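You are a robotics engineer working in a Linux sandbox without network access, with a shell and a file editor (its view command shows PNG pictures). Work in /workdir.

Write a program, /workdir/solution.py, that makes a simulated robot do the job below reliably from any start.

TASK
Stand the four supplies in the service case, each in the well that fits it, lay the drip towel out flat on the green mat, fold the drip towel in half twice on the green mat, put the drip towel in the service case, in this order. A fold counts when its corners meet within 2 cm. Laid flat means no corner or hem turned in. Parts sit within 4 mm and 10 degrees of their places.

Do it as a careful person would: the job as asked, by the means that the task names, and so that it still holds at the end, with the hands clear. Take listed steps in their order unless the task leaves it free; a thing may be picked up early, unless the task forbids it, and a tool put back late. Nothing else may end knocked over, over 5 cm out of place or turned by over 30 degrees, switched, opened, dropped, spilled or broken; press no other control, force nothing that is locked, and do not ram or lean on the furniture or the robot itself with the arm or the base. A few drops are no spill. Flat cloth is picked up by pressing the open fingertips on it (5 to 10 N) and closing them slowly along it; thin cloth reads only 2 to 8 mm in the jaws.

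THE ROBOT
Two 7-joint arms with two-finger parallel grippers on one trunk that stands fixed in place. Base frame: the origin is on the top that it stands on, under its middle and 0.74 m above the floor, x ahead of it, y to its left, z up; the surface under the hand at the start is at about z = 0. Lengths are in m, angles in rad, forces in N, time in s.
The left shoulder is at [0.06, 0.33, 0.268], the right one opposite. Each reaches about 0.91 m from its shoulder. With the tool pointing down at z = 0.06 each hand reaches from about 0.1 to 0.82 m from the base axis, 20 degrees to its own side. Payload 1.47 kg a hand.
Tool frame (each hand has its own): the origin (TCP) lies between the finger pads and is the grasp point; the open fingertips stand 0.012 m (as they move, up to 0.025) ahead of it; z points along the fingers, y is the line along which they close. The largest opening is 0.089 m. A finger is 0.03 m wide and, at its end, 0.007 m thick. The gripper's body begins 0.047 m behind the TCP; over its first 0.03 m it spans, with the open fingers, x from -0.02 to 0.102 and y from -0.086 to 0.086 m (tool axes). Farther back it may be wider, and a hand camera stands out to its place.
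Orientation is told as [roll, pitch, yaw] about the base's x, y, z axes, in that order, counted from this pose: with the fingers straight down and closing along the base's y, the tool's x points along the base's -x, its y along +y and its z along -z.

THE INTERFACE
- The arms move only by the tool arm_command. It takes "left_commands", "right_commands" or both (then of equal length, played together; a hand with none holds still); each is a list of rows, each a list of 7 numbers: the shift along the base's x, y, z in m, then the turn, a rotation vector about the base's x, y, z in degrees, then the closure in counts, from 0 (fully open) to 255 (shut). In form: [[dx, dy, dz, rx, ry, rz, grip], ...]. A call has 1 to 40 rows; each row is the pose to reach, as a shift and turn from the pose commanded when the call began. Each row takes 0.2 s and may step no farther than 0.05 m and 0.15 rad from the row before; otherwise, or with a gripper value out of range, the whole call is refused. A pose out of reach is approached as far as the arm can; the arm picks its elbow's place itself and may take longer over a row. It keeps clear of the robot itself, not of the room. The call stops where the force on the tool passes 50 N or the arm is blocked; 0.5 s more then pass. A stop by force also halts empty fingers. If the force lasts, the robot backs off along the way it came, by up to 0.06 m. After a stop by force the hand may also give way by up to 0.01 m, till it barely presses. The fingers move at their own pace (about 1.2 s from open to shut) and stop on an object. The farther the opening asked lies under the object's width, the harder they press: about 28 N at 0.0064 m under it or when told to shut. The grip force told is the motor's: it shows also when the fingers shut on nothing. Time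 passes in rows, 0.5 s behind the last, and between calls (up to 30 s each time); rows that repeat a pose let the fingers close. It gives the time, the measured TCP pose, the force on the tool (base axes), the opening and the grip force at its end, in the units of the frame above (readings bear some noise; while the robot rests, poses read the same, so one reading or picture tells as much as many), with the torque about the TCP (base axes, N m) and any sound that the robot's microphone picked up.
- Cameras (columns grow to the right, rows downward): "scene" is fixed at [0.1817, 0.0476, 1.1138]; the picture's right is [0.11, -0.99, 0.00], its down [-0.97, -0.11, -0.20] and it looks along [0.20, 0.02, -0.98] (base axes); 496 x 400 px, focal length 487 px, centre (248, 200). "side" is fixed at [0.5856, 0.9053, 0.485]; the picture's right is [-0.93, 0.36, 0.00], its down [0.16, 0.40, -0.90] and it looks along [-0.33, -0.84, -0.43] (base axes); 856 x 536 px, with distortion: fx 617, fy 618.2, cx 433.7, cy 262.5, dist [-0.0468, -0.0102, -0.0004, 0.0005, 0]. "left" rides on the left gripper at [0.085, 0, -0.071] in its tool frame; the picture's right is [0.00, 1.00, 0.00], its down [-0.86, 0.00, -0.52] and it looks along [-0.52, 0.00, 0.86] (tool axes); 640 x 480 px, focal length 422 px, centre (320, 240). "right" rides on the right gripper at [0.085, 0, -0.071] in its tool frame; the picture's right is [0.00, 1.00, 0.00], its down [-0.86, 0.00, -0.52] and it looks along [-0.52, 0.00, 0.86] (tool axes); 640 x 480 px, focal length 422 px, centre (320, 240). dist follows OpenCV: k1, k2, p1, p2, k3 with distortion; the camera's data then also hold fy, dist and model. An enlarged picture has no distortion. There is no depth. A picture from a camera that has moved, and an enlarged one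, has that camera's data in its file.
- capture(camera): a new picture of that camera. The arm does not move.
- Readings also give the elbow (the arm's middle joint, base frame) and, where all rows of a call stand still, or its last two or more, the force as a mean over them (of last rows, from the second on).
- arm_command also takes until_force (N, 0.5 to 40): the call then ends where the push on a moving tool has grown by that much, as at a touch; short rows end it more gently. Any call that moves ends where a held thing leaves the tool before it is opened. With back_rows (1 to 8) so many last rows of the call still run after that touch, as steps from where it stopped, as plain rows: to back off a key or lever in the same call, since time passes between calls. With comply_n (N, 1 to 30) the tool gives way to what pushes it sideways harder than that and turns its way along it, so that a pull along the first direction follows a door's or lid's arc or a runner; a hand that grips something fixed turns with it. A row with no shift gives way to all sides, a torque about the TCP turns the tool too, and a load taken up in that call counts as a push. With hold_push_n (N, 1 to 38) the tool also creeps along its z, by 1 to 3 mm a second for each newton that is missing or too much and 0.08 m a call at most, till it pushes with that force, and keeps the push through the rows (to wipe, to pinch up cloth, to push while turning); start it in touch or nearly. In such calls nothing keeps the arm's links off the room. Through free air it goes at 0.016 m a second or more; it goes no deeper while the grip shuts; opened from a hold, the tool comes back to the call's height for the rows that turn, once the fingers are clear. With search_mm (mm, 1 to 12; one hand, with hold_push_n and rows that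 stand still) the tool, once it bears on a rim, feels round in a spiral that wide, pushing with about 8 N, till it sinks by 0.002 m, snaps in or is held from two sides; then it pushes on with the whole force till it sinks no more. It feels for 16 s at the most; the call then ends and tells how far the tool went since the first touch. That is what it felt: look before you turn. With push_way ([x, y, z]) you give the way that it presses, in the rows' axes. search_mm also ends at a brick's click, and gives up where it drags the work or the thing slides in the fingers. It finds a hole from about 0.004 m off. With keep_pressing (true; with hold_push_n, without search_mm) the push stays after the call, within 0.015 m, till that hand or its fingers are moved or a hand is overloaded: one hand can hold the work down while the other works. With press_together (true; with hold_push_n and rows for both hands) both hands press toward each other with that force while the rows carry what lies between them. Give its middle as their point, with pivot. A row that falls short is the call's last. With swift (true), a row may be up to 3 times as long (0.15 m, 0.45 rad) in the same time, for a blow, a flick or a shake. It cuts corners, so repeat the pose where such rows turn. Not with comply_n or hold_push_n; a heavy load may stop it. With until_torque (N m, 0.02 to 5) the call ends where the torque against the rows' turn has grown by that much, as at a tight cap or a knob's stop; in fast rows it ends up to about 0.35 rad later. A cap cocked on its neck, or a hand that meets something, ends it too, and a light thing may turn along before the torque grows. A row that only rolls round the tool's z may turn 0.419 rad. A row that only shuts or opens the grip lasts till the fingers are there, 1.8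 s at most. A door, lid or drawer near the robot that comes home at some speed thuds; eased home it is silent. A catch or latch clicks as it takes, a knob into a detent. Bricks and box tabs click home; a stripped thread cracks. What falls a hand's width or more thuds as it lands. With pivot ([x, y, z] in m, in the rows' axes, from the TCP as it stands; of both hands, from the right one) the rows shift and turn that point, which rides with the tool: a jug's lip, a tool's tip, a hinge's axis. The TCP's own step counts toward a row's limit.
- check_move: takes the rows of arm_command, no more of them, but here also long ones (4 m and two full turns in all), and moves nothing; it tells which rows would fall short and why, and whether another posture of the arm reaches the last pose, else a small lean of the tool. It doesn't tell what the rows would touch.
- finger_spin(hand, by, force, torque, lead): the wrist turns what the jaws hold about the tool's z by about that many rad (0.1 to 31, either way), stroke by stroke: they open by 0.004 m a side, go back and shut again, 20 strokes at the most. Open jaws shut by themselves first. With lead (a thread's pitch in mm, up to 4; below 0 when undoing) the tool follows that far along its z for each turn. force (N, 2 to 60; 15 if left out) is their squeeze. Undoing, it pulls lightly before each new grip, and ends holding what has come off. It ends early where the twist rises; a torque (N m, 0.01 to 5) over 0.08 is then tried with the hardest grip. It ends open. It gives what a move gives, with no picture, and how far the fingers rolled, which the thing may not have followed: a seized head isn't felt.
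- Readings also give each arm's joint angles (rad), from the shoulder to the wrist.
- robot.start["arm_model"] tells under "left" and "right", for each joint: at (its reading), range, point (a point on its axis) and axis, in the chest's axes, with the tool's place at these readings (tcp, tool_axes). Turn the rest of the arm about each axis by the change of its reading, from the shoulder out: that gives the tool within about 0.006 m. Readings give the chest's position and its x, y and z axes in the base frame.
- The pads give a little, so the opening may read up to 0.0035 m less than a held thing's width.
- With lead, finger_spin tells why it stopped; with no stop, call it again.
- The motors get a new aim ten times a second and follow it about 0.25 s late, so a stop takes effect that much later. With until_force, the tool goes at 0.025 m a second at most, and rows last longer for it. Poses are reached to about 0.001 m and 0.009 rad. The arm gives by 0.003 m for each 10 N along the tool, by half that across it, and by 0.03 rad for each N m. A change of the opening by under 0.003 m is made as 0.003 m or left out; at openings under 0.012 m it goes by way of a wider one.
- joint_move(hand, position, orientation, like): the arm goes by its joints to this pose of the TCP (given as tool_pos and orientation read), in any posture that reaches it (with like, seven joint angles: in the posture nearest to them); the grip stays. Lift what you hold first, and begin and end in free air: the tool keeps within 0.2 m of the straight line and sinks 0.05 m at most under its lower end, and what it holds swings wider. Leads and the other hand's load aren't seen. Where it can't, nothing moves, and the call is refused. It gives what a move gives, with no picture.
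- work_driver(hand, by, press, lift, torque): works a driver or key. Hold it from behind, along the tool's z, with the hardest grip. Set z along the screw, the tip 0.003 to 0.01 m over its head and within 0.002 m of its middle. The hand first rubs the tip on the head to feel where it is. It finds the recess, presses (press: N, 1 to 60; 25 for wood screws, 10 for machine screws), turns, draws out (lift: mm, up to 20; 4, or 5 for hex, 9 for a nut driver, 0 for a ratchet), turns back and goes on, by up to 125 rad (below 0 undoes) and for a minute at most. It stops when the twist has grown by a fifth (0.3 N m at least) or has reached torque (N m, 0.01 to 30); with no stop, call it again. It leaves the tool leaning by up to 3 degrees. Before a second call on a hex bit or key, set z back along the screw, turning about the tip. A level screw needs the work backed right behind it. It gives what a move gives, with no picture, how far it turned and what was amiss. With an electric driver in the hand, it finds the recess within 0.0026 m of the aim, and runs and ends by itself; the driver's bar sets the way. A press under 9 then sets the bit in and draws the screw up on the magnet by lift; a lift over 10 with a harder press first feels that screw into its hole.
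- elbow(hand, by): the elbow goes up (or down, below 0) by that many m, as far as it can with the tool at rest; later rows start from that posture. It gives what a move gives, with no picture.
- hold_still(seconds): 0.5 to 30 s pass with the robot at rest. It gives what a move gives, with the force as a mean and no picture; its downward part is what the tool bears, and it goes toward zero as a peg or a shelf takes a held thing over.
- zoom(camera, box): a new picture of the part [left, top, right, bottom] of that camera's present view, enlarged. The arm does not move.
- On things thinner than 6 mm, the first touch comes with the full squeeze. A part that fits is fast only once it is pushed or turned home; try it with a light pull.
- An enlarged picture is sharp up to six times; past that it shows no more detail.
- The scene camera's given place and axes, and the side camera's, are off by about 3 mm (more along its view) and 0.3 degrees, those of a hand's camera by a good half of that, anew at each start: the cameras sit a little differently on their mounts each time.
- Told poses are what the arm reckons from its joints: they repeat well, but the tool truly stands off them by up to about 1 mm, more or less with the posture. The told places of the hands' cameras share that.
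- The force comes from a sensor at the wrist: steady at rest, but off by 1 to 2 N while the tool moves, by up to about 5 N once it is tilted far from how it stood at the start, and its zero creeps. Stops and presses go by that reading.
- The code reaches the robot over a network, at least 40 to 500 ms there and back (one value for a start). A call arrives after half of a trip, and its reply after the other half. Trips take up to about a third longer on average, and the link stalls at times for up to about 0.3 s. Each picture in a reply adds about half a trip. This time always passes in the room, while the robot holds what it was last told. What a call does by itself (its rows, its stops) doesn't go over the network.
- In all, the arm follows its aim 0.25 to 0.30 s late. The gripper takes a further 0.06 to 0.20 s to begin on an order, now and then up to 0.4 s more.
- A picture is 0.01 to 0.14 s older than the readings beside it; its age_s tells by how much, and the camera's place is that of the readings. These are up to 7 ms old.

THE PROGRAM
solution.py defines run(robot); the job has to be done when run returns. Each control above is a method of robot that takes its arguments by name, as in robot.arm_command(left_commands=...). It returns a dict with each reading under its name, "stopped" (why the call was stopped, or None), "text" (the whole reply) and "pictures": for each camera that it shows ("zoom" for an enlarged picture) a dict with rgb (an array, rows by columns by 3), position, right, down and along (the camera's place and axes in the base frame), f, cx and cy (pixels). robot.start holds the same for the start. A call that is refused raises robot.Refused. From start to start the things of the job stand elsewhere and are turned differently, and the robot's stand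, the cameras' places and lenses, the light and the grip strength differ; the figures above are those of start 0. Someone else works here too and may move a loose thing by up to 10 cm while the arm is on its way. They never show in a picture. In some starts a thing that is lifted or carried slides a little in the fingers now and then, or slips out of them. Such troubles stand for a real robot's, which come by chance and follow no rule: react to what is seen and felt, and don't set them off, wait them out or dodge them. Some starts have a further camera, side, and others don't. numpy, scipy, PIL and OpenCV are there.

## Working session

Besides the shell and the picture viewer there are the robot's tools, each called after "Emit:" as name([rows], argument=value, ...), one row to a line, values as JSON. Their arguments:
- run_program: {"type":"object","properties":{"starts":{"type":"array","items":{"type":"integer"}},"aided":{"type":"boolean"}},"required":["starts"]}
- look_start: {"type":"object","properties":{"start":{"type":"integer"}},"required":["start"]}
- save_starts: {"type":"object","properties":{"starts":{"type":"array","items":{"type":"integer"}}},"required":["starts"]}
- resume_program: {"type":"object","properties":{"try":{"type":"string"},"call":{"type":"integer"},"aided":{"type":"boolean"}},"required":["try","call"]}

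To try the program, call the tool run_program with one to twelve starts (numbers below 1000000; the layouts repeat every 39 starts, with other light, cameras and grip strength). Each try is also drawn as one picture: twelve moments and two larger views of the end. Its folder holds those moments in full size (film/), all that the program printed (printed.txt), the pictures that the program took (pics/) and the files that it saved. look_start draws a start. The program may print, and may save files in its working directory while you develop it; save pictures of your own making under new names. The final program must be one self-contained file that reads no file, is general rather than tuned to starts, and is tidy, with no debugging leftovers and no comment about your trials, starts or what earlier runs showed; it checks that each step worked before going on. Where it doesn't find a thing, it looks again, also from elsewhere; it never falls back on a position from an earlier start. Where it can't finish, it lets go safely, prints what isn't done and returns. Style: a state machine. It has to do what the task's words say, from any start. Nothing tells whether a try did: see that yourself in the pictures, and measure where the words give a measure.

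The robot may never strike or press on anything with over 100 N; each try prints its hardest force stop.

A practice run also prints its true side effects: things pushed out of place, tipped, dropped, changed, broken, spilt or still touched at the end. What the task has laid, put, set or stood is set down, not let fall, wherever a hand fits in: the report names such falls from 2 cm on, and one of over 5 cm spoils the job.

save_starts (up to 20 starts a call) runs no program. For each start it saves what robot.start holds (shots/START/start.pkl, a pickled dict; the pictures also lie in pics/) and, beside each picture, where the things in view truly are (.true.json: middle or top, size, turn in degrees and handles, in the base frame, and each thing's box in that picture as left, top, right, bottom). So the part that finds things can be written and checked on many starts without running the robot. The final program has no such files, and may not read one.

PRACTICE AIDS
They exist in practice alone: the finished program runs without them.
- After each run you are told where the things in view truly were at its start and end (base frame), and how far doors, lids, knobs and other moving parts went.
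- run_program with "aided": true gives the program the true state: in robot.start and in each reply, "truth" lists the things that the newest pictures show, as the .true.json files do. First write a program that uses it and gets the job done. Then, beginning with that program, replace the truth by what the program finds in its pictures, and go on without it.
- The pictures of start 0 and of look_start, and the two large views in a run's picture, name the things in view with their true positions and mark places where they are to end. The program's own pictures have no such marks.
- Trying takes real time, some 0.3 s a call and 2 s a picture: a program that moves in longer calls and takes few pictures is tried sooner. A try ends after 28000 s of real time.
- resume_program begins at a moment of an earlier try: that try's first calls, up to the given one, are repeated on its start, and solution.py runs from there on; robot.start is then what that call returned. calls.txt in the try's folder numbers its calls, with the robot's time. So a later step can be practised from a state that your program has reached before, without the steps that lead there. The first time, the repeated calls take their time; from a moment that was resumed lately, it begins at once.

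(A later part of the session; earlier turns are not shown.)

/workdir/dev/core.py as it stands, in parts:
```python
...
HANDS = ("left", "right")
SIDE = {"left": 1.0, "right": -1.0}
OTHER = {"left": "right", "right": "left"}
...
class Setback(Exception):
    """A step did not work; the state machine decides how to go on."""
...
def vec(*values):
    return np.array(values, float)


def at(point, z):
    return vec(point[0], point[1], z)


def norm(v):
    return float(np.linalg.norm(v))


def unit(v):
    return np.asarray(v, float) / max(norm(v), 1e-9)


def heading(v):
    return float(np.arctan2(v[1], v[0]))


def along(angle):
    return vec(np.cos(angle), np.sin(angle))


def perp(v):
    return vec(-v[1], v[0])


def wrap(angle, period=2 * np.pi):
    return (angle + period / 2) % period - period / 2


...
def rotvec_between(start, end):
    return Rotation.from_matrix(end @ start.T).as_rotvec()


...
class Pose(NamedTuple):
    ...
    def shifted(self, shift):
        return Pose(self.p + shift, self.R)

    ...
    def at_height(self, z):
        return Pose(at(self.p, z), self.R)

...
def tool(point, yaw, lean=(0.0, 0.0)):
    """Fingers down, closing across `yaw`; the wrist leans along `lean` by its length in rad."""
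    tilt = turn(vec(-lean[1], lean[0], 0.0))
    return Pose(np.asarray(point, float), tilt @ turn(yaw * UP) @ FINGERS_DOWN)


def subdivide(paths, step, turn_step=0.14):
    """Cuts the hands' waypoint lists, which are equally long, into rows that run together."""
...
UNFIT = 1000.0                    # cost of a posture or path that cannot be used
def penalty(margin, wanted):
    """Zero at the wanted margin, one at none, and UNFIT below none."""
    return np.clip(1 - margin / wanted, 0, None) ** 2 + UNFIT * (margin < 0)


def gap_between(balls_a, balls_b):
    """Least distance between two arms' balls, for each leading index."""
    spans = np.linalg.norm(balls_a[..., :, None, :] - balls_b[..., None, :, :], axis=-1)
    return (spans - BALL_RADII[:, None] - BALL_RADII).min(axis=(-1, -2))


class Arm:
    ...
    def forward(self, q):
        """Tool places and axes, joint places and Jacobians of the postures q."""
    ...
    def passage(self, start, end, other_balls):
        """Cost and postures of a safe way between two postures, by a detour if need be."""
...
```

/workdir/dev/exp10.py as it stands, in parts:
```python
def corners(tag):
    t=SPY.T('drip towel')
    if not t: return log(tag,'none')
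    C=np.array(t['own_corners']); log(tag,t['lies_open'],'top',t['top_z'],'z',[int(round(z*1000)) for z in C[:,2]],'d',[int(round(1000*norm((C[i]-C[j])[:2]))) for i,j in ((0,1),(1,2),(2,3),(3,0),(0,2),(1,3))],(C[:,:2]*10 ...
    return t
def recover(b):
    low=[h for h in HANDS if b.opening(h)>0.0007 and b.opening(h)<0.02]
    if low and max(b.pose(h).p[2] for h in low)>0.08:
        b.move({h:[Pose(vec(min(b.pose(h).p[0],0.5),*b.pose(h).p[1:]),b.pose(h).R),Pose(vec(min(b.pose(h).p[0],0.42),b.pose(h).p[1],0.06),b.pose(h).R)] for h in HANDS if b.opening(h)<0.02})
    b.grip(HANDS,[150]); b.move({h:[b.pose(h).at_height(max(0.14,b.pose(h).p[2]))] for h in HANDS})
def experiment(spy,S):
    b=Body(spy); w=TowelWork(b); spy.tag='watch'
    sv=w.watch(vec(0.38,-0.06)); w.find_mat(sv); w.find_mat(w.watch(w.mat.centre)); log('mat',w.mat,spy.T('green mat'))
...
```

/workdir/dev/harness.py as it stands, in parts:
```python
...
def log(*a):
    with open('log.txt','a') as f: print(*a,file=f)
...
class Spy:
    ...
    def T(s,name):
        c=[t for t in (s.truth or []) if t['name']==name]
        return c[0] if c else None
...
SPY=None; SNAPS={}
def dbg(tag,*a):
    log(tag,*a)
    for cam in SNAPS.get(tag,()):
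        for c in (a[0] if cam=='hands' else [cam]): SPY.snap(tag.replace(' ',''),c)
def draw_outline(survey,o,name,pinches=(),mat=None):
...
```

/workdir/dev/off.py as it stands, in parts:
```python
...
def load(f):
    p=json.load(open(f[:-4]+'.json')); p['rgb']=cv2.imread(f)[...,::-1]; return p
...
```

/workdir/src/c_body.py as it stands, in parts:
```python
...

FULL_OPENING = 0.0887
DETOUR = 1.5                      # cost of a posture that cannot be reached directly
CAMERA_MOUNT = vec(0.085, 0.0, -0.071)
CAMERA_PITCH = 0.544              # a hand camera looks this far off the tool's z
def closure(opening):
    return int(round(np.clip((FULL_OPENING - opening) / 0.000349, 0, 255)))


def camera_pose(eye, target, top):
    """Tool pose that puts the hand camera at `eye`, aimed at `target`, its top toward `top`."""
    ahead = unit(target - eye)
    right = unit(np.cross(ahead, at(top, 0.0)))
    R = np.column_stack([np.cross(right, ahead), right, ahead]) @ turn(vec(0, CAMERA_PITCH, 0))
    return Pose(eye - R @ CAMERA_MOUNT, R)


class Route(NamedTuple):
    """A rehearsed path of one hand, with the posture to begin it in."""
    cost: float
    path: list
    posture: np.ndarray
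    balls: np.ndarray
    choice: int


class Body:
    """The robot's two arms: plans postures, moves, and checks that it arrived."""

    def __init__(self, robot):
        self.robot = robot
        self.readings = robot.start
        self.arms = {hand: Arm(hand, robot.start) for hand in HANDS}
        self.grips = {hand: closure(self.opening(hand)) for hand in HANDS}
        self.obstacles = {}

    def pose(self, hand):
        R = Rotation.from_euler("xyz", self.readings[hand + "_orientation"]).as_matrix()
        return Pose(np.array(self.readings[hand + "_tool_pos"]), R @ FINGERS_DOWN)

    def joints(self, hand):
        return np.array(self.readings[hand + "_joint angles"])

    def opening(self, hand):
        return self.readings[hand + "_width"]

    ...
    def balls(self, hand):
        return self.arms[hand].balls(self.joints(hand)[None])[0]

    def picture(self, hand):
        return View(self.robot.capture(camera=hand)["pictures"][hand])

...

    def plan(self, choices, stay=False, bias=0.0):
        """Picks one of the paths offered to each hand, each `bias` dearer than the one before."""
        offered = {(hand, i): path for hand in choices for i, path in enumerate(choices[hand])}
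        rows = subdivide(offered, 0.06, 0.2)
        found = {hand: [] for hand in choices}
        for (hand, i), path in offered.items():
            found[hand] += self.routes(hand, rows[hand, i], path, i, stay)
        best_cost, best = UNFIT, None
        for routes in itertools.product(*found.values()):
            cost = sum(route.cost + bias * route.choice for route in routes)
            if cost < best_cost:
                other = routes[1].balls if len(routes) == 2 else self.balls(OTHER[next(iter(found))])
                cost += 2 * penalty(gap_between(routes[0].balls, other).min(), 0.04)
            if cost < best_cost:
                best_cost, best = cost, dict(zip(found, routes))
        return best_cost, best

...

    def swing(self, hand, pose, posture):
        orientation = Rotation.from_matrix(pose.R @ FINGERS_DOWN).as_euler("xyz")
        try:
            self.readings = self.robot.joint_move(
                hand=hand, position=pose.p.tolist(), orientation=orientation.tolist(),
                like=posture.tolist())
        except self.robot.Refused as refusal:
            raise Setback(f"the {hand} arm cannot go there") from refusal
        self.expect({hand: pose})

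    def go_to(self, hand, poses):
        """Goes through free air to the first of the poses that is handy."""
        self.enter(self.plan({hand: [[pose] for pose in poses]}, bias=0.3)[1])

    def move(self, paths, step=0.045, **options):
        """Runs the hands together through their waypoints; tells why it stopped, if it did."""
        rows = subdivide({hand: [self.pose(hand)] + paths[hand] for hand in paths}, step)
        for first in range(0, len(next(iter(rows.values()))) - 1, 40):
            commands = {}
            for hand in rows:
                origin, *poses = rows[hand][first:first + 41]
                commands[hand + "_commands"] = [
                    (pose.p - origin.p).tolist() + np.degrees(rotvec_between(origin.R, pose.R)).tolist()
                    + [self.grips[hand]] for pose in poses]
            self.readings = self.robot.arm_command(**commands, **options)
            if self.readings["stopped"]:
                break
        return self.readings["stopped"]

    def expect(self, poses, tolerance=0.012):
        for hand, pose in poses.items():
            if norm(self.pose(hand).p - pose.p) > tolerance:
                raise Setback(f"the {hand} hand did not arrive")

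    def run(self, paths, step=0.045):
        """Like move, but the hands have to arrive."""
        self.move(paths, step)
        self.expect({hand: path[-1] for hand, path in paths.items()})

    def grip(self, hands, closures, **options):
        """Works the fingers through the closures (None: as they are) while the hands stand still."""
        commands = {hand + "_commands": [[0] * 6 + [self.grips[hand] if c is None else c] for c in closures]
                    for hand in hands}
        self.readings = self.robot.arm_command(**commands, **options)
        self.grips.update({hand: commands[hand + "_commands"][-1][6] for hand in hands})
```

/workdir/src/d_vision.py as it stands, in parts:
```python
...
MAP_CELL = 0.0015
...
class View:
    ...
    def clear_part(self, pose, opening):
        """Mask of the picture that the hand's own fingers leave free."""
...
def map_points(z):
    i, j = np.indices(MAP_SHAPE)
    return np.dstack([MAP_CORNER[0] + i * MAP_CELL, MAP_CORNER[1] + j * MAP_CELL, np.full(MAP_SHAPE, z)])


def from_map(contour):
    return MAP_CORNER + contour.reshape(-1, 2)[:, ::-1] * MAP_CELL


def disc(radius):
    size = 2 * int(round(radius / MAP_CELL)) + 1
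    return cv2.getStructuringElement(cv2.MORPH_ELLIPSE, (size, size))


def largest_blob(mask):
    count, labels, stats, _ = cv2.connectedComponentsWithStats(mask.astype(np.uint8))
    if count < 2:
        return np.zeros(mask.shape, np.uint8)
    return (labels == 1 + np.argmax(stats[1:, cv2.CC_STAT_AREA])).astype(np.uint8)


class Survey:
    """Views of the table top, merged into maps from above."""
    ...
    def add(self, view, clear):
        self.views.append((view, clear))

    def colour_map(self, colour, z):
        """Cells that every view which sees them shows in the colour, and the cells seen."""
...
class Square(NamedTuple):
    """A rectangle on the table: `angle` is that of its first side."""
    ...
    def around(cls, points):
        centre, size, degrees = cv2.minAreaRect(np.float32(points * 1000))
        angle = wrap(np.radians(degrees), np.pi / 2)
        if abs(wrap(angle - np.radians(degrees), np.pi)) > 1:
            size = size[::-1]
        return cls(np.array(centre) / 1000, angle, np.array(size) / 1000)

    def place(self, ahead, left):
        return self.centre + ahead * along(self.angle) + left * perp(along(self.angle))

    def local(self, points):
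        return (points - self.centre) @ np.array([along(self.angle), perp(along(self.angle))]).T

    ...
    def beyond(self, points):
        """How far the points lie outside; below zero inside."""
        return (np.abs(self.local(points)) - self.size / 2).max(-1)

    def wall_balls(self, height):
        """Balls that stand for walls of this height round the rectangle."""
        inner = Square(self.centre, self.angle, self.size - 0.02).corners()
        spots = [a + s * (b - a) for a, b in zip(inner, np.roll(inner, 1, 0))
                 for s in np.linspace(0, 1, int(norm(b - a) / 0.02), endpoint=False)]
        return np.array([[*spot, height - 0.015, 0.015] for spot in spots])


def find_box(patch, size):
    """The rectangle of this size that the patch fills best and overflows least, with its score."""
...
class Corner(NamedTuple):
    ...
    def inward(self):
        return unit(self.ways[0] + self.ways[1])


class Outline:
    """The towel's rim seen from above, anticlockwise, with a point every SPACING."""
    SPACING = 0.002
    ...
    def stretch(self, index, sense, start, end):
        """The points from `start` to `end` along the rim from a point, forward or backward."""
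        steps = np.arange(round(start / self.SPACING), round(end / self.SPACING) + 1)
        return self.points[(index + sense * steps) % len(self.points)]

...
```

View /workdir/dev/m0.png

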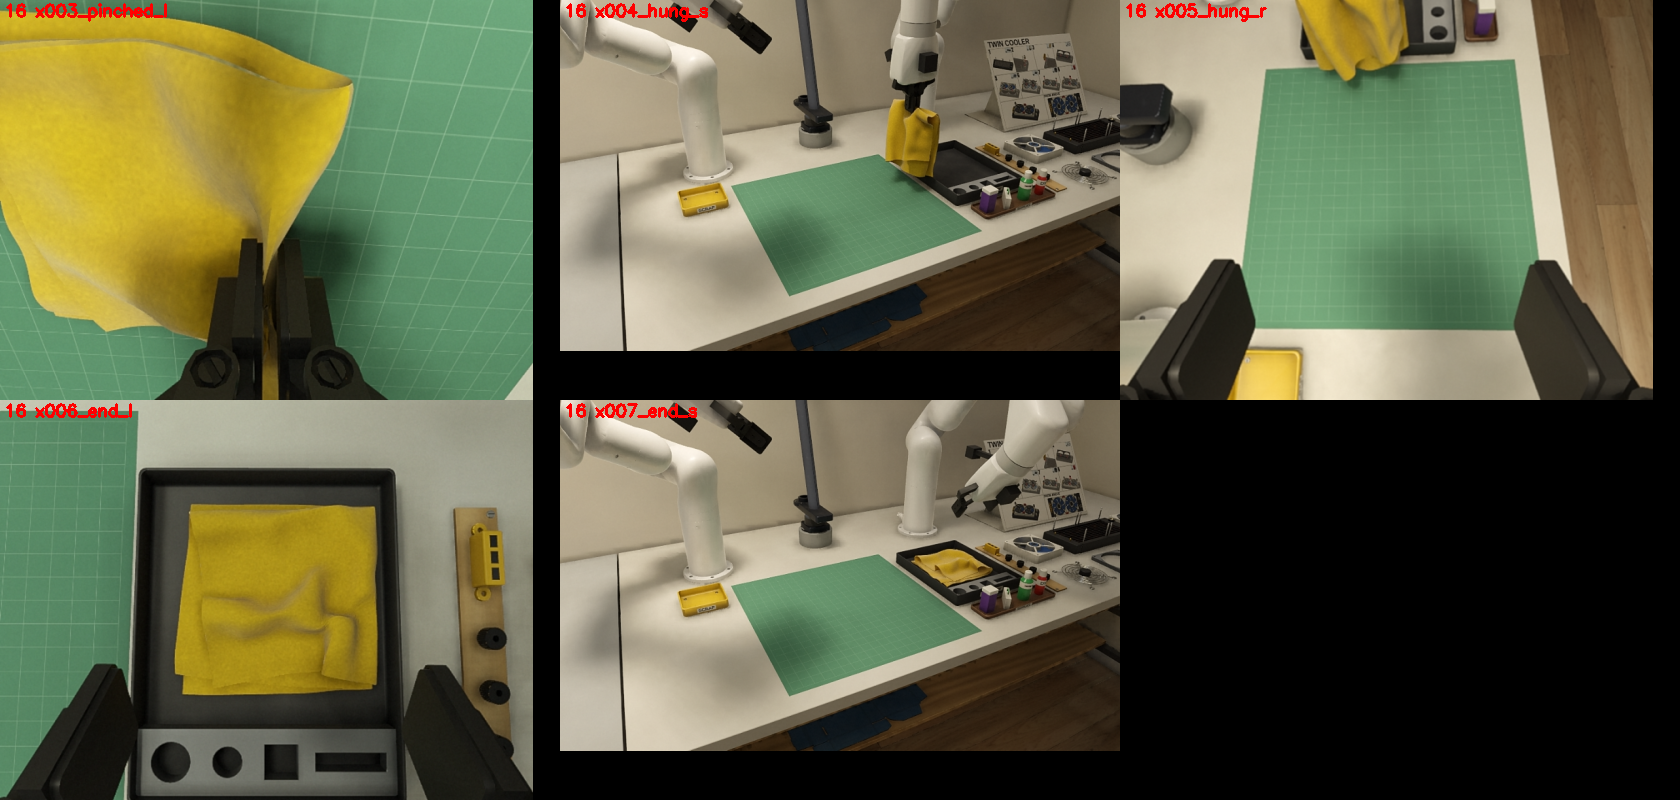

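```bash
cd /workdir
cp src/e_towel.py dev/old2_e_towel.py && python3 - <<'E'
p='/workdir/src/c_body.py'; s=open(p).read()
i=s.index('class Route(NamedTuple)'); j=s.index('class Body:')
s=s[:i]+'''class Route(NamedTuple):
    """A rehearsed path of one hand, with the posture to begin it in."""
    cost: float
    path: list
    posture: np.ndarray
    balls: np.ndarray
    choice: int


class Plan(NamedTuple):
    """The hands' paths, and the postures by which each free hand gets to the first waypoint."""
    cost: float
    paths: dict
    entries: list

    def leg(self, first, last, hands=HANDS):
        return {hand: path[first:last] for hand, path in self.paths.items() if hand in hands}


NO_PLAN = Plan(UNFIT, {}, [])


'''+s[j:]
i=s.index('    def plan(self, choices'); j=s.index('    def swing(self')
s=s[:i]+'''    def plan(self, choices, held=(), bias=0.0):
        """Picks one of the paths offered to each hand, each `bias` dearer than the one before."""
        offered = {(hand, i): path for hand in choices for i, path in enumerate(choices[hand])}
        rows = subdivide(offered, 0.06, 0.2)
        found = {hand: [] for hand in choices}
        for (hand, i), path in offered.items():
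            found[hand] += self.routes(hand, rows[hand, i], path, i, hand in held)
        teams = []
        for routes in itertools.product(*found.values()):
            other = routes[1].balls if len(routes) == 2 else self.balls(OTHER[next(iter(found))])
            cost = sum(route.cost + bias * route.choice for route in routes)
            teams.append((cost + 2 * penalty(gap_between(routes[0].balls, other).min(), 0.04), routes))
        tried = []
        for cost, routes in sorted(teams, key=lambda team: team[0]):
            postures = np.concatenate([route.posture for route in routes])
            if cost < UNFIT and len(tried) < 6 and all(np.abs(postures - t).max() > 0.5 for t in tried):
                tried.append(postures)
                entries = self.entries({h: r for h, r in zip(found, routes) if h not in held})
                if entries is not None:
                    return Plan(cost, {h: r.path for h, r in zip(found, routes)}, entries)
        return NO_PLAN

    def entries(self, routes):
        """The best order and postures in which the hands get to their routes; None if there is none."""
        best_cost, best = UNFIT, None
        for order in itertools.permutations(routes):
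            places, total, entries = {hand: self.balls(hand) for hand in HANDS}, 0.0, []
            for hand in order:
                cost, stops = self.arms[hand].passage(self.joints(hand), routes[hand].posture, places[OTHER[hand]])
                places[hand], total = routes[hand].balls[0], total + cost
                entries.append((hand, stops))
            if total < best_cost:
                best_cost, best = total, entries
        return best

    def enter(self, plan):
        """Brings the hands through free air to where their paths begin."""
        if plan is NO_PLAN:
            raise Setback("no posture reaches the place")
        dbg('enter', round(plan.cost, 2), [(h, len(s)) for h, s in plan.entries])
        for hand, stops in plan.entries:
            for stop in stops[:-1]:
                p, R, _, _ = self.arms[hand].forward(stop[None])
                self.swing(hand, Pose(p[0], R[0]), stop)
            self.swing(hand, plan.paths[hand][0], stops[-1])

'''+s[j:]
s=s.replace("self.enter(self.plan({hand: [[pose] for pose in poses]}, bias=0.3)[1])","self.enter(self.plan({hand: [[pose] for pose in poses]}, bias=0.3))")
i=s.index('    def move(self'); j=s.index('    def expect(self')
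s=s[:i]+'''    def command(self, rows, closures=None, **options):
        """Sends each hand's poses after the first, with the closures if given; tells why it stopped."""
        commands = {}
        for hand, (origin, *poses) in rows.items():
            grips = closures or [self.grips[hand]] * len(poses)
            commands[hand + "_commands"] = [
                (pose.p - origin.p).tolist() + np.degrees(rotvec_between(origin.R, pose.R)).tolist() + [grip]
                for pose, grip in zip(poses, grips)]
            self.grips[hand] = grips[-1]
        self.readings = self.robot.arm_command(**commands, **options)
        return self.readings["stopped"]

    def move(self, paths, step=0.045, **options):
        """Runs the hands together through their waypoints; tells why it stopped, if it did."""
        rows = subdivide({hand: [self.pose(hand)] + paths[hand] for hand in paths}, step)
        for first in range(0, len(next(iter(rows.values()))) - 1, 40):
            stopped = self.command({hand: rows[hand][first:first + 41] for hand in rows}, **options)
            if stopped:
                return stopped
        return None

    def haul(self, paths, step=0.045):
        """Like run, but goes on if a hand loses the cloth, so that the other still lays it down."""
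        rows = subdivide({hand: [self.pose(hand)] + paths[hand] for hand in paths}, step)
        for _ in range(3):
            stopped = self.move({hand: rows[hand][1:] for hand in rows}, step + 0.004)
            if LOST not in (stopped or ""):
                break
            done = np.argmin(sum(np.array([norm(row.p - self.pose(hand).p) for row in rows[hand][:-1]])
                                 for hand in rows))
            rows = {hand: rows[hand][done:] for hand in rows}
        self.expect({hand: path[-1] for hand, path in paths.items()})

'''+s[j:]
i=s.index('    def grip(self')
s=s[:i]+'''    def grip(self, hands, *closures, **options):
        """Works the fingers through the closures, a row each, while the hands stand still."""
        return self.command({hand: [self.pose(hand)] * (len(closures) + 1) for hand in hands}, closures, **options)

'''
s=s.replace('CAMERA_MOUNT =','LOST = "left the tool"             # part of the reason given when a held thing gets away\nCAMERA_MOUNT =')
open(p,'w').write(s)
E
cat > src/e_towel.py <<'E'

# ---------------------------------------------------------------- the towel's shape

TOWEL = 0.31                      # side of the towel
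SCRAP_TRAY = vec(0.095, 0.103)    # a tray of the towel's colour
CORNER_BERTH = 0.058              # pinches keep this far from the corners, which would stay creased
NARROWEST_HOLD = 0.112            # least distance between the two hands


class Pinch(NamedTuple):
    """Where to take the cloth, the line along which the fingers close, and their opening."""
    point: np.ndarray
    way: np.ndarray
    opening: float

    def yaws(self):
        return [heading(self.way) + sense * np.pi / 2 for sense in (1, -1)]


class Hem(NamedTuple):
    """A straight stretch of the outline that leaves a corner, forward (1) or backward (-1)."""
    outline: Outline
    corner: Corner
    sense: int

    def length(self):
        return self.corner.lengths[self.sense < 0]

    def reach(self):
        return min(self.length() - 0.022, TOWEL - CORNER_BERTH)

    def points(self):
        return self.outline.stretch(self.corner.index, self.sense, 0.01, max(self.reach(), 0.02))

    def way(self):
        return unit(self.points()[-1] - self.points()[0])

    def inward(self):
        return self.sense * perp(self.way())

    def bow(self):
        return np.abs((self.points() - self.points()[0]) @ self.inward()).max()

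    def whole(self):
        """Whether it ends in another square corner, a towel's side away."""
        end = self.corner.point + TOWEL * self.way()
        return any(norm(c.point - end) < 0.03 and c.skew() < 0.4 for c in self.outline.corners)

    def pinch(self, distance):
        points = self.outline.stretch(self.corner.index, self.sense, distance - 0.016, distance + 0.016)
        inward = self.sense * perp(unit(points[-1] - points[0]))
        return Pinch(points.mean(0) + 0.013 * inward, inward, 0.044)


def long_hems(outline):
    """Hems that leave a square corner and have room for both hands, the likeliest first."""
    hems = [Hem(outline, corner, sense) for corner in outline.corners if corner.skew() < 0.35 for sense in (1, -1)]
    hems = [hem for hem in hems if hem.reach() > CORNER_BERTH + NARROWEST_HOLD and hem.bow() < 0.016]
    return sorted(hems, key=lambda hem: hem.corner.skew() * 0.15 - hem.reach() - 0.1 * hem.whole()
                  - 0.3 * min(hem.corner.lengths + (0.15,)))


def tip_pinches(outline):
    """Pinches behind the points that stick out, the likeliest true corners first."""
    def promise(corner):
        square = corner.skew() < 0.35
        return norm(corner.point - outline.centre) + square * (0.02 + 0.3 * min(corner.lengths + (0.1,)))
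    return [Pinch(corner.point + 0.05 * corner.inward(), corner.inward(), 0.04)
            for corner in sorted(outline.corners, key=promise, reverse=True)]


def trailing_pinches(outline, hold):
    """Pinches on the bare hems beside the corners that trail far behind the hold, the best first."""
    hems = [Hem(outline, corner, sense) for corner in outline.corners for sense in (1, -1)
            if corner.skew() < 0.45 and norm(corner.point - hold) > 0.29]
    hems = sorted((hem for hem in hems if hem.reach() > 0.045), key=Hem.reach, reverse=True)
    return [hem.pinch(min(hem.reach(), 0.17)) for hem in hems
            if (hem.corner.point - hold) @ hem.way() < 0]


def middle_pinch(outline, across, sense, inset, opening):
    """A pinch midway along one of the two sides that run along `across`."""
    outward = sense * perp(across)
    a, b = ((outline.points - outline.box.centre) @ np.array([across, outward]).T).T
    band = (b < b.max() - 0.025) & (b > b.max() - 0.06)
    middle = (np.median(a[band & (a > 0)]) + np.median(a[band & (a < 0)])) / 2
    side = np.median(b[(b > 0) & (np.abs(a - middle) < 0.025)])
    return Pinch(outline.box.centre + middle * across + (side - inset) * outward, across, opening)


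# ---------------------------------------------------------------- handling the towel

PINCH_FORCE = 7.0
HOVER = 0.13
TOUCH = 0.031                     # tool height at which half-open fingertips are just off the table
LIFTED = 0.075
LAID = 0.033                      # tool height at which held cloth is let go
PAST_EDGE = 0.27                  # this far ahead of the mat's middle, cloth hangs clear of the table


class Stage(NamedTuple):
    """A waypoint of held cloth: the hold's middle, the share of its swing done, the wrists' lean."""
    middle: np.ndarray
    height: float
    share: float = 1.0
    lean: np.ndarray = vec(0, 0)


def hoist(middle, target, top, lean=vec(0, 0)):
    """Stages that lift the cloth and swing it round on the way to hang over `target`."""
    return [Stage(middle, 0.19, 0.0)] + [
        Stage(middle + share * (target - middle), min(top, 0.19 + 0.45 * share), share, share * lean)
        for share in np.linspace(0.2, 1, 5)]


def draw_down(start, end, depth, floor=0.0):
    """Stages that draw cloth hanging `depth` deep from over `start` down to `end`."""
    return [Stage(start + 0.65 * (end - start), floor + 0.04 + 0.2 * depth),
            Stage(end, floor + 0.05), Stage(end, floor + LAID)]


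class TowelWork:
    """Looks at the towel and handles it."""

    def __init__(self, body):
        self.body = body
        self.mat = None
        self.scrap_tray = None

    def watch(self, centre, hands=HANDS):
        """The hands step aside and look at the table round `centre`."""
        body, survey = self.body, Survey()
        for hand in sorted(hands, key=lambda h: -SIDE[h] * (body.pose(h).p[1] - centre[1])):
            side = SIDE[hand]
            eyes = [vec(0.4, centre[1] + side * out, 0.5) for out in (0.18, 0.28, 0.38, 0.48, 0.1)]
            body.go_to(hand, [camera_pose(eye, at(centre, 0) + vec(0, side * 0.03, 0), vec(0, -side))
                              for eye in eyes])
        if min(body.opening(hand) for hand in hands) < 0.085:
            body.grip(hands, 0)
        for hand in hands:
            view = body.picture(hand)
            survey.add(view, view.clear_part(body.pose(hand), body.opening(hand)))
        return survey

    def step_aside(self, hand):
        side = SIDE[hand]
        self.body.go_to(hand, [tool(vec(0.42, side * 0.52, 0.36), side * yaw, vec(-0.3, side * 0.3))
                               for yaw in (1.6, 2.4)])

    def find_mat(self, survey):
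        patch = cv2.morphologyEx(survey.colour_map(green, 0.0)[0].astype(np.uint8), cv2.MORPH_CLOSE, disc(0.004))
        patch = largest_blob(cv2.morphologyEx(patch, cv2.MORPH_OPEN, disc(0.006)))
        if patch.sum() * MAP_CELL ** 2 < 0.03:
            raise Setback("the mat is not in view")
        self.mat = Square.around(from_map(cv2.findNonZero(patch)))

    def outline(self, survey):
        patch, seen = survey.colour_map(yellow, 0.003)
        cells = map_points(0)[..., :2]
        patch &= self.mat.local(cells)[..., 0] < self.mat.size[0] / 2 + 0.035
        patch = ndimage.binary_fill_holes(patch)
        score, tray = find_box(patch, SCRAP_TRAY)
        if score > 0.68 and self.mat.beyond(tray.centre) > 0.03:
            self.scrap_tray = tray
            self.body.obstacles["scrap tray"] = tray.wall_balls(0.025)
        if self.scrap_tray:
            patch &= self.scrap_tray.beyond(cells) > 0.01
        patch = patch.astype(np.uint8)
        core = largest_blob(cv2.morphologyEx(patch, cv2.MORPH_OPEN, disc(0.01)))
        if core.sum() * MAP_CELL ** 2 < 0.012:
            raise Setback("the towel is not in view")
        blob = largest_blob(patch & cv2.dilate(core, disc(0.022)))
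        dbg('survey', survey)
        return Outline(blob), seen[cv2.dilate(blob, disc(0.005)) > 0].all()

    def find_towel(self, centre):
        for _ in range(3):
            outline, whole = self.outline(self.watch(centre))
            if whole:
                break
            centre = outline.centre
        return outline

    def carry_paths(self, pinches, stages, swing, held=()):
        """For each hand, the ways to come down on its pinch, carry it through the stages, and leave."""
        middle = np.mean([pinch.point for pinch in pinches.values()], axis=0)
        choices = {hand: [] for hand in pinches}
        for hand, pinch in pinches.items():
            span, elbow_room = norm(pinch.point - middle), self.body.arms[hand].elbow_room
            splay = np.clip(6 * (0.1 - span), 0, 0.28) if span else 0.0
            yaws = pinch.yaws()[:1] if hand in held else pinch.yaws()
            for ease, yaw in itertools.product((0.0,) if splay > 0.1 else (0.5, 1.0), yaws):
                lean = splay * unit(pinch.point - middle) + ease * elbow_room(pinch.point)
                lean = np.clip(lean @ perp(pinch.way), -0.28, 0.28) * perp(pinch.way)
                path = [tool(at(pinch.point, z), yaw, lean) for z in (HOVER, TOUCH + 0.015 * norm(lean), LIFTED)]
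                if hand in held:
                    path = [self.body.pose(hand)] * 3
                for stage in stages:
                    out = along(heading(pinch.point - middle) + stage.share * swing)
                    point = stage.middle + span * out
                    path.append(tool(at(point, stage.height), yaw + stage.share * swing,
                                     stage.lean + splay * out + ease * elbow_room(point)))
                choices[hand].append(path + [path[-1].at_height(HOVER)])
        return choices

    def plan_lay(self, pinches, swing, depth, end):
        """Plans to hang the towel past the table's edge and draw it in, till the hold is at `end`.

        Its hem thus slides up over the edge, and no corner lands on its tip and tucks under.
        """
        ahead, middle = along(self.mat.angle), (pinches[0].point + pinches[1].point) / 2
        far, top, lean = self.mat.place(PAST_EDGE, end[1]), depth + 0.045, -1.9 * depth * ahead
        stages = hoist(middle, far, top, lean) + [Stage(far, top - 0.075, 1, lean)]
        stages += draw_down(far, self.mat.place(*end), depth)
        leftward = perp(along(self.mat.angle - swing))
        pinches = dict(zip(HANDS, sorted(pinches, key=lambda pinch: -pinch.point @ leftward)))
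        return self.body.plan(self.carry_paths(pinches, stages, swing)), pinches

    def pinch_up(self, plan, pinches):
        """Presses the fingertips on the cloth, closes them, and lifts it a little."""
        body, grip = self.body, closure(max(pinch.opening for pinch in pinches.values()))
        body.grips.update(dict.fromkeys(pinches, grip))
        body.move(plan.leg(1, 2, pinches), 0.025)
        body.grip(pinches, *[grip] * 4, SHUT, SHUT, hold_push_n=PINCH_FORCE)
        body.haul(plan.leg(2, 3, pinches), 0.025)
        dbg('pinched', list(pinches))
        self.check_hold(pinches)

    def check_hold(self, hands):
        if min(self.body.opening(hand) for hand in hands) < 0.0007:
            raise Setback("the towel is not in the fingers")

    def bring(self, plan):
        """Takes the pinched cloth through the air and draws it down."""
        self.body.haul(plan.leg(2, -5))
        dbg('hung', list(plan.paths))
        self.body.haul(plan.leg(-5, -1), 0.03)

    def let_go(self, plan):
        dbg('letgo', list(plan.paths))
        self.body.grip(plan.paths, closure(0.03))
        self.body.run(plan.leg(-1, None), 0.025)

    def draw_out(self, outline, skip):
        """Lifts the towel by a tip and draws it across the mat, so that a corner trails behind."""
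        self.step_aside("left")
        start, end = self.mat.place(0.0, 0.09), self.mat.place(0.08, -0.37)
        lean = 0.4 * unit(self.body.arms["right"].shoulder[:2] - start)
        pinches = tip_pinches(outline)
        for pinch in pinches[skip % len(pinches):] + pinches:
            stages = hoist(pinch.point, start, 0.43, lean) + draw_down(start, end, 0.3, 0.005)
            swing = wrap(heading(start - end) - heading(pinch.way))
            paths = [path for twist in (swing, swing - np.sign(swing) * np.pi)
                     for path in self.carry_paths({"right": pinch}, stages, twist)["right"]]
            plan = self.body.plan({"right": paths}, bias=0.05)
            if plan is not NO_PLAN:
                break
        dbg('act draw', [pinch])
        self.body.enter(plan)
        self.pinch_up(plan, {"right": pinch})
        self.bring(plan)
        self.check_hold(["right"])

    def open_out(self):
        """With the tip still in the right hand, takes a trailing hem too and lays the towel out wide."""
        body = self.body
        hold = body.pose("right")
        held = Pinch(hold.p[:2], hold.R[:2, 1] * -1, 0.0)
        outline, _ = self.outline(self.watch(self.mat.place(0, -0.08), ["left"]))
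        near, far = self.mat.place(-0.13, -0.05), self.mat.place(0.2, -0.05)
        for pinch in trailing_pinches(outline, held.point):
            stages = hoist((pinch.point + held.point) / 2, near, 0.31) + draw_down(near, far, 0.25)
            swing = wrap(self.mat.angle + np.pi / 2 - heading(pinch.point - held.point))
            paths = self.carry_paths({"left": pinch, "right": held}, stages, swing, ["right"])
            plan = body.plan(paths, held=["right"])
            if plan is not NO_PLAN:
                dbg('act open', [pinch])
                body.enter(plan)
                self.pinch_up(plan, {"left": pinch})
                self.bring(plan)
                return self.let_go(plan)
        dbg('act none', [])
        raise Setback("no hem trails behind the towel")

    def spread(self, hems):
        """Hangs the towel by the first handy hem and lays it on the mat, the same face up."""
        for hem in hems:
            swing = wrap(self.mat.angle - heading(hem.inward()))
            pinches = hem.pinch(CORNER_BERTH), hem.pinch(hem.reach())
            left = hem.sense * (TOWEL - CORNER_BERTH - hem.reach()) / 2 - 0.02
            if abs(swing) < np.radians(125):
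                plan, pinches = self.plan_lay(pinches, swing, TOWEL, (0.035 - TOWEL / 2, left))
                dbg('spread plan', plan.cost, swing)
                if plan is not NO_PLAN:
                    dbg('act spread', pinches.values())
                    self.body.enter(plan)
                    self.pinch_up(plan, pinches)
                    self.bring(plan)
                    self.let_go(plan)
                    return True
        return False

    def fold_once(self, outline):
        """Lifts the flat towel by its middle line and lays it doubled, the fold toward the robot."""
        across = along(outline.box.angle)
        pinches = [middle_pinch(outline, across, sense, 0.022, 0.034) for sense in (1, -1)]
        plan, pinches = self.plan_lay(pinches, self.mat.angle - outline.box.angle, TOWEL / 2, (-0.06, -0.02))
        dbg('act fold', pinches.values())
        self.body.enter(plan)
        self.pinch_up(plan, pinches)
        self.bring(plan)
        self.let_go(plan)

    def fold_again(self, outline):
        """Lifts the doubled towel by its middle line and lays it down in four layers.

        The hand on the first fold raises a ridge in both layers; the other hand closes on that ridge.
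        """
        body, across = self.body, perp(along(outline.box.angle))
        pinches = [middle_pinch(outline, across, sense, 0.02, 0.034) for sense in (1, -1)]
        plans = [self.plan_lay(pinches, self.mat.angle - outline.box.angle + sense * np.pi / 2, TOWEL / 2, (-0.02, 0.0))
                 for sense in (1, -1)]
        plan, pinches = min(plans, key=lambda option: option[0].cost)
        dbg('act fold2', pinches.values())
        first, second = sorted(HANDS, key=lambda hand: pinches[hand].point[0])
        body.enter(plan)
        self.pinch_up(plan, {first: pinches[first]})
        body.grips[second] = closure(0.05)
        body.run(plan.leg(1, 2, [second]), 0.025)
        dbg('ridge', [second])
        body.grip([second], SHUT)
        dbg('pinched', [second])
        self.check_hold(HANDS)
        self.bring(plan)
        self.let_go(plan)

    def stow(self, outline, tray):
        """Takes the folded towel by its last fold and draws it in over a wall of the compartment."""
        body, inward = self.body, along(outline.box.angle)
        pinch = Pinch(middle_pinch(outline, perp(inward), 1, 0.032, 0.0).point, inward, 0.046)
        paths = []
        for way in (along(tray.angle), -along(tray.angle), perp(along(tray.angle))):
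            outside = tray.centre - 0.135 * way
            stages = hoist(pinch.point, outside, 0.21) + [Stage(outside, 0.17)]
            stages += draw_down(outside, tray.centre + 0.058 * way, TOWEL / 2, 0.005)
            if len(paths) < 8:
                paths += self.carry_paths({"left": pinch}, stages, wrap(heading(-way) - heading(inward)))["left"]
        aside = at(-inward * pinch.opening / 2, 0)
        self.step_aside("right")
        plan = body.plan({"left": [[pose.shifted(aside) for pose in path[:2]] + path[2:] for path in paths]})
        dbg('act stow', [pinch])
        body.enter(plan)
        body.grips["left"] = closure(pinch.opening)
        body.move(plan.leg(1, 2), 0.025)
        # The hand follows the closing fingers, so the one on the cloth pins all layers in place.
        openings = [pinch.opening] * 4 + list(np.linspace(pinch.opening, 0.014, 7)) + [0.0] * 3
        rows = [body.pose("left").shifted(at(inward * (pinch.opening - opening) / 2, 0)) for opening in openings]
        body.command({"left": rows[:1] + rows}, [closure(opening) for opening in openings], hold_push_n=PINCH_FORCE)
        body.haul(plan.leg(2, 3), 0.025)
        dbg('pinched', ['left'])
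        self.check_hold(["left"])
        self.bring(plan)
        self.let_go(plan)

E
python3 - <<'E'
p='/workdir/src/c_body.py'; s=open(p).read()
s=s.replace("FULL_OPENING = 0.0887\n","FULL_OPENING = 0.0887\nSHUT = 255\n").replace("np.clip((FULL_OPENING - opening) / 0.000349, 0, 255)","np.clip(SHUT * (1 - opening / FULL_OPENING), 0, SHUT)")
open(p,'w').write(s)
p='/workdir/src/d_vision.py'; s=open(p).read()
s=s.replace('''        return unit(self.ways[0] + self.ways[1])
''','''        return unit(self.ways[0] + self.ways[1])

    def skew(self):
        return abs(self.angle - np.pi / 2)
''')
open(p,'w').write(s)
p='/workdir/dev/harness.py'; s=open(p).read()
s=s.replace('''def dbg(tag,*a):
    log(tag,*a)
''','''LAST={'n':0}
def dbg(tag,*a):
    if tag=='survey': LAST['survey']=a[0]; return
    if tag.startswith('act'):
        LAST['n']+=1; log(tag,[np.round(p.point,3).tolist() for p in a[0]])
        try: draw_outline(LAST['survey'],LAST['w'].outline(LAST['survey'])[0],f"o{LAST['n']:02d}{tag[4:]}.png",a[0],LAST['w'].mat)
        except Exception as e: log('draw failed',e)
        return
    if tag in('letgo','hung') : log(tag,[SPY.last[h+'_width'] for h in a[0]])
    else: log(tag,*a)
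''')
s+='''
def corners(tag):
    t=SPY.T('drip towel')
    if not t: return log(tag,'none')
    C=np.array(t['own_corners']); log(tag,t['lies_open'],'top',t['top_z'],'z',[int(round(z*1000)) for z in C[:,2]],'d',[int(round(1000*norm((C[i]-C[j])[:2]))) for i,j in ((0,1),(1,2),(2,3),(3,0),(0,2),(1,3))],(C[:,:2]*1000).astype(int).tolist())
    return t
def true0(S,name):
    return [t for t in json.load(open(f'/workdir/shots/{S%39}/pics/000_scene.true.json'))['things'] if t['name']==name]
def true_tray(S):
    t=[t for t in true0(S,'service case') if 'top' in t][0]; log(t)
    return Square(np.array(t['top'][:2]),np.radians(t['turn_deg'] if 'turn_deg' in t else t['yaw_deg']),vec(.196,.199))
'''
open(p,'w').write(s)
E
python3 -c "
import json
for t in json.load(open('/workdir/shots/16/pics/000_scene.true.json'))['things']:
    if 'case' in t['name'] or 'bridge' in t['name']: print(t)"
```

```text
{'name': 'service case', 'centre': [0.355, 0.24, 0.015], 'size': [0.204, 0.256, 0.03], 'yaw': 90.0, 'tilt': 0, 'foot_top_z': [0.0, 0.03], 'box': [325, 183, 417, 293]}
{'name': 'power bridge', 'centre': [0.528, 0.242, 0.024], 'size': [0.052, 0.012, 0.039], 'yaw': 140.0, 'tilt': 0, 'foot_top_z': [0.004, 0.043], 'box': [355, 297, 375, 314]}
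{'name': 'service case', 'top': [0.331, 0.24, 0.004], 'size': [0.196, 0.199], 'yaw': 90.0}
```

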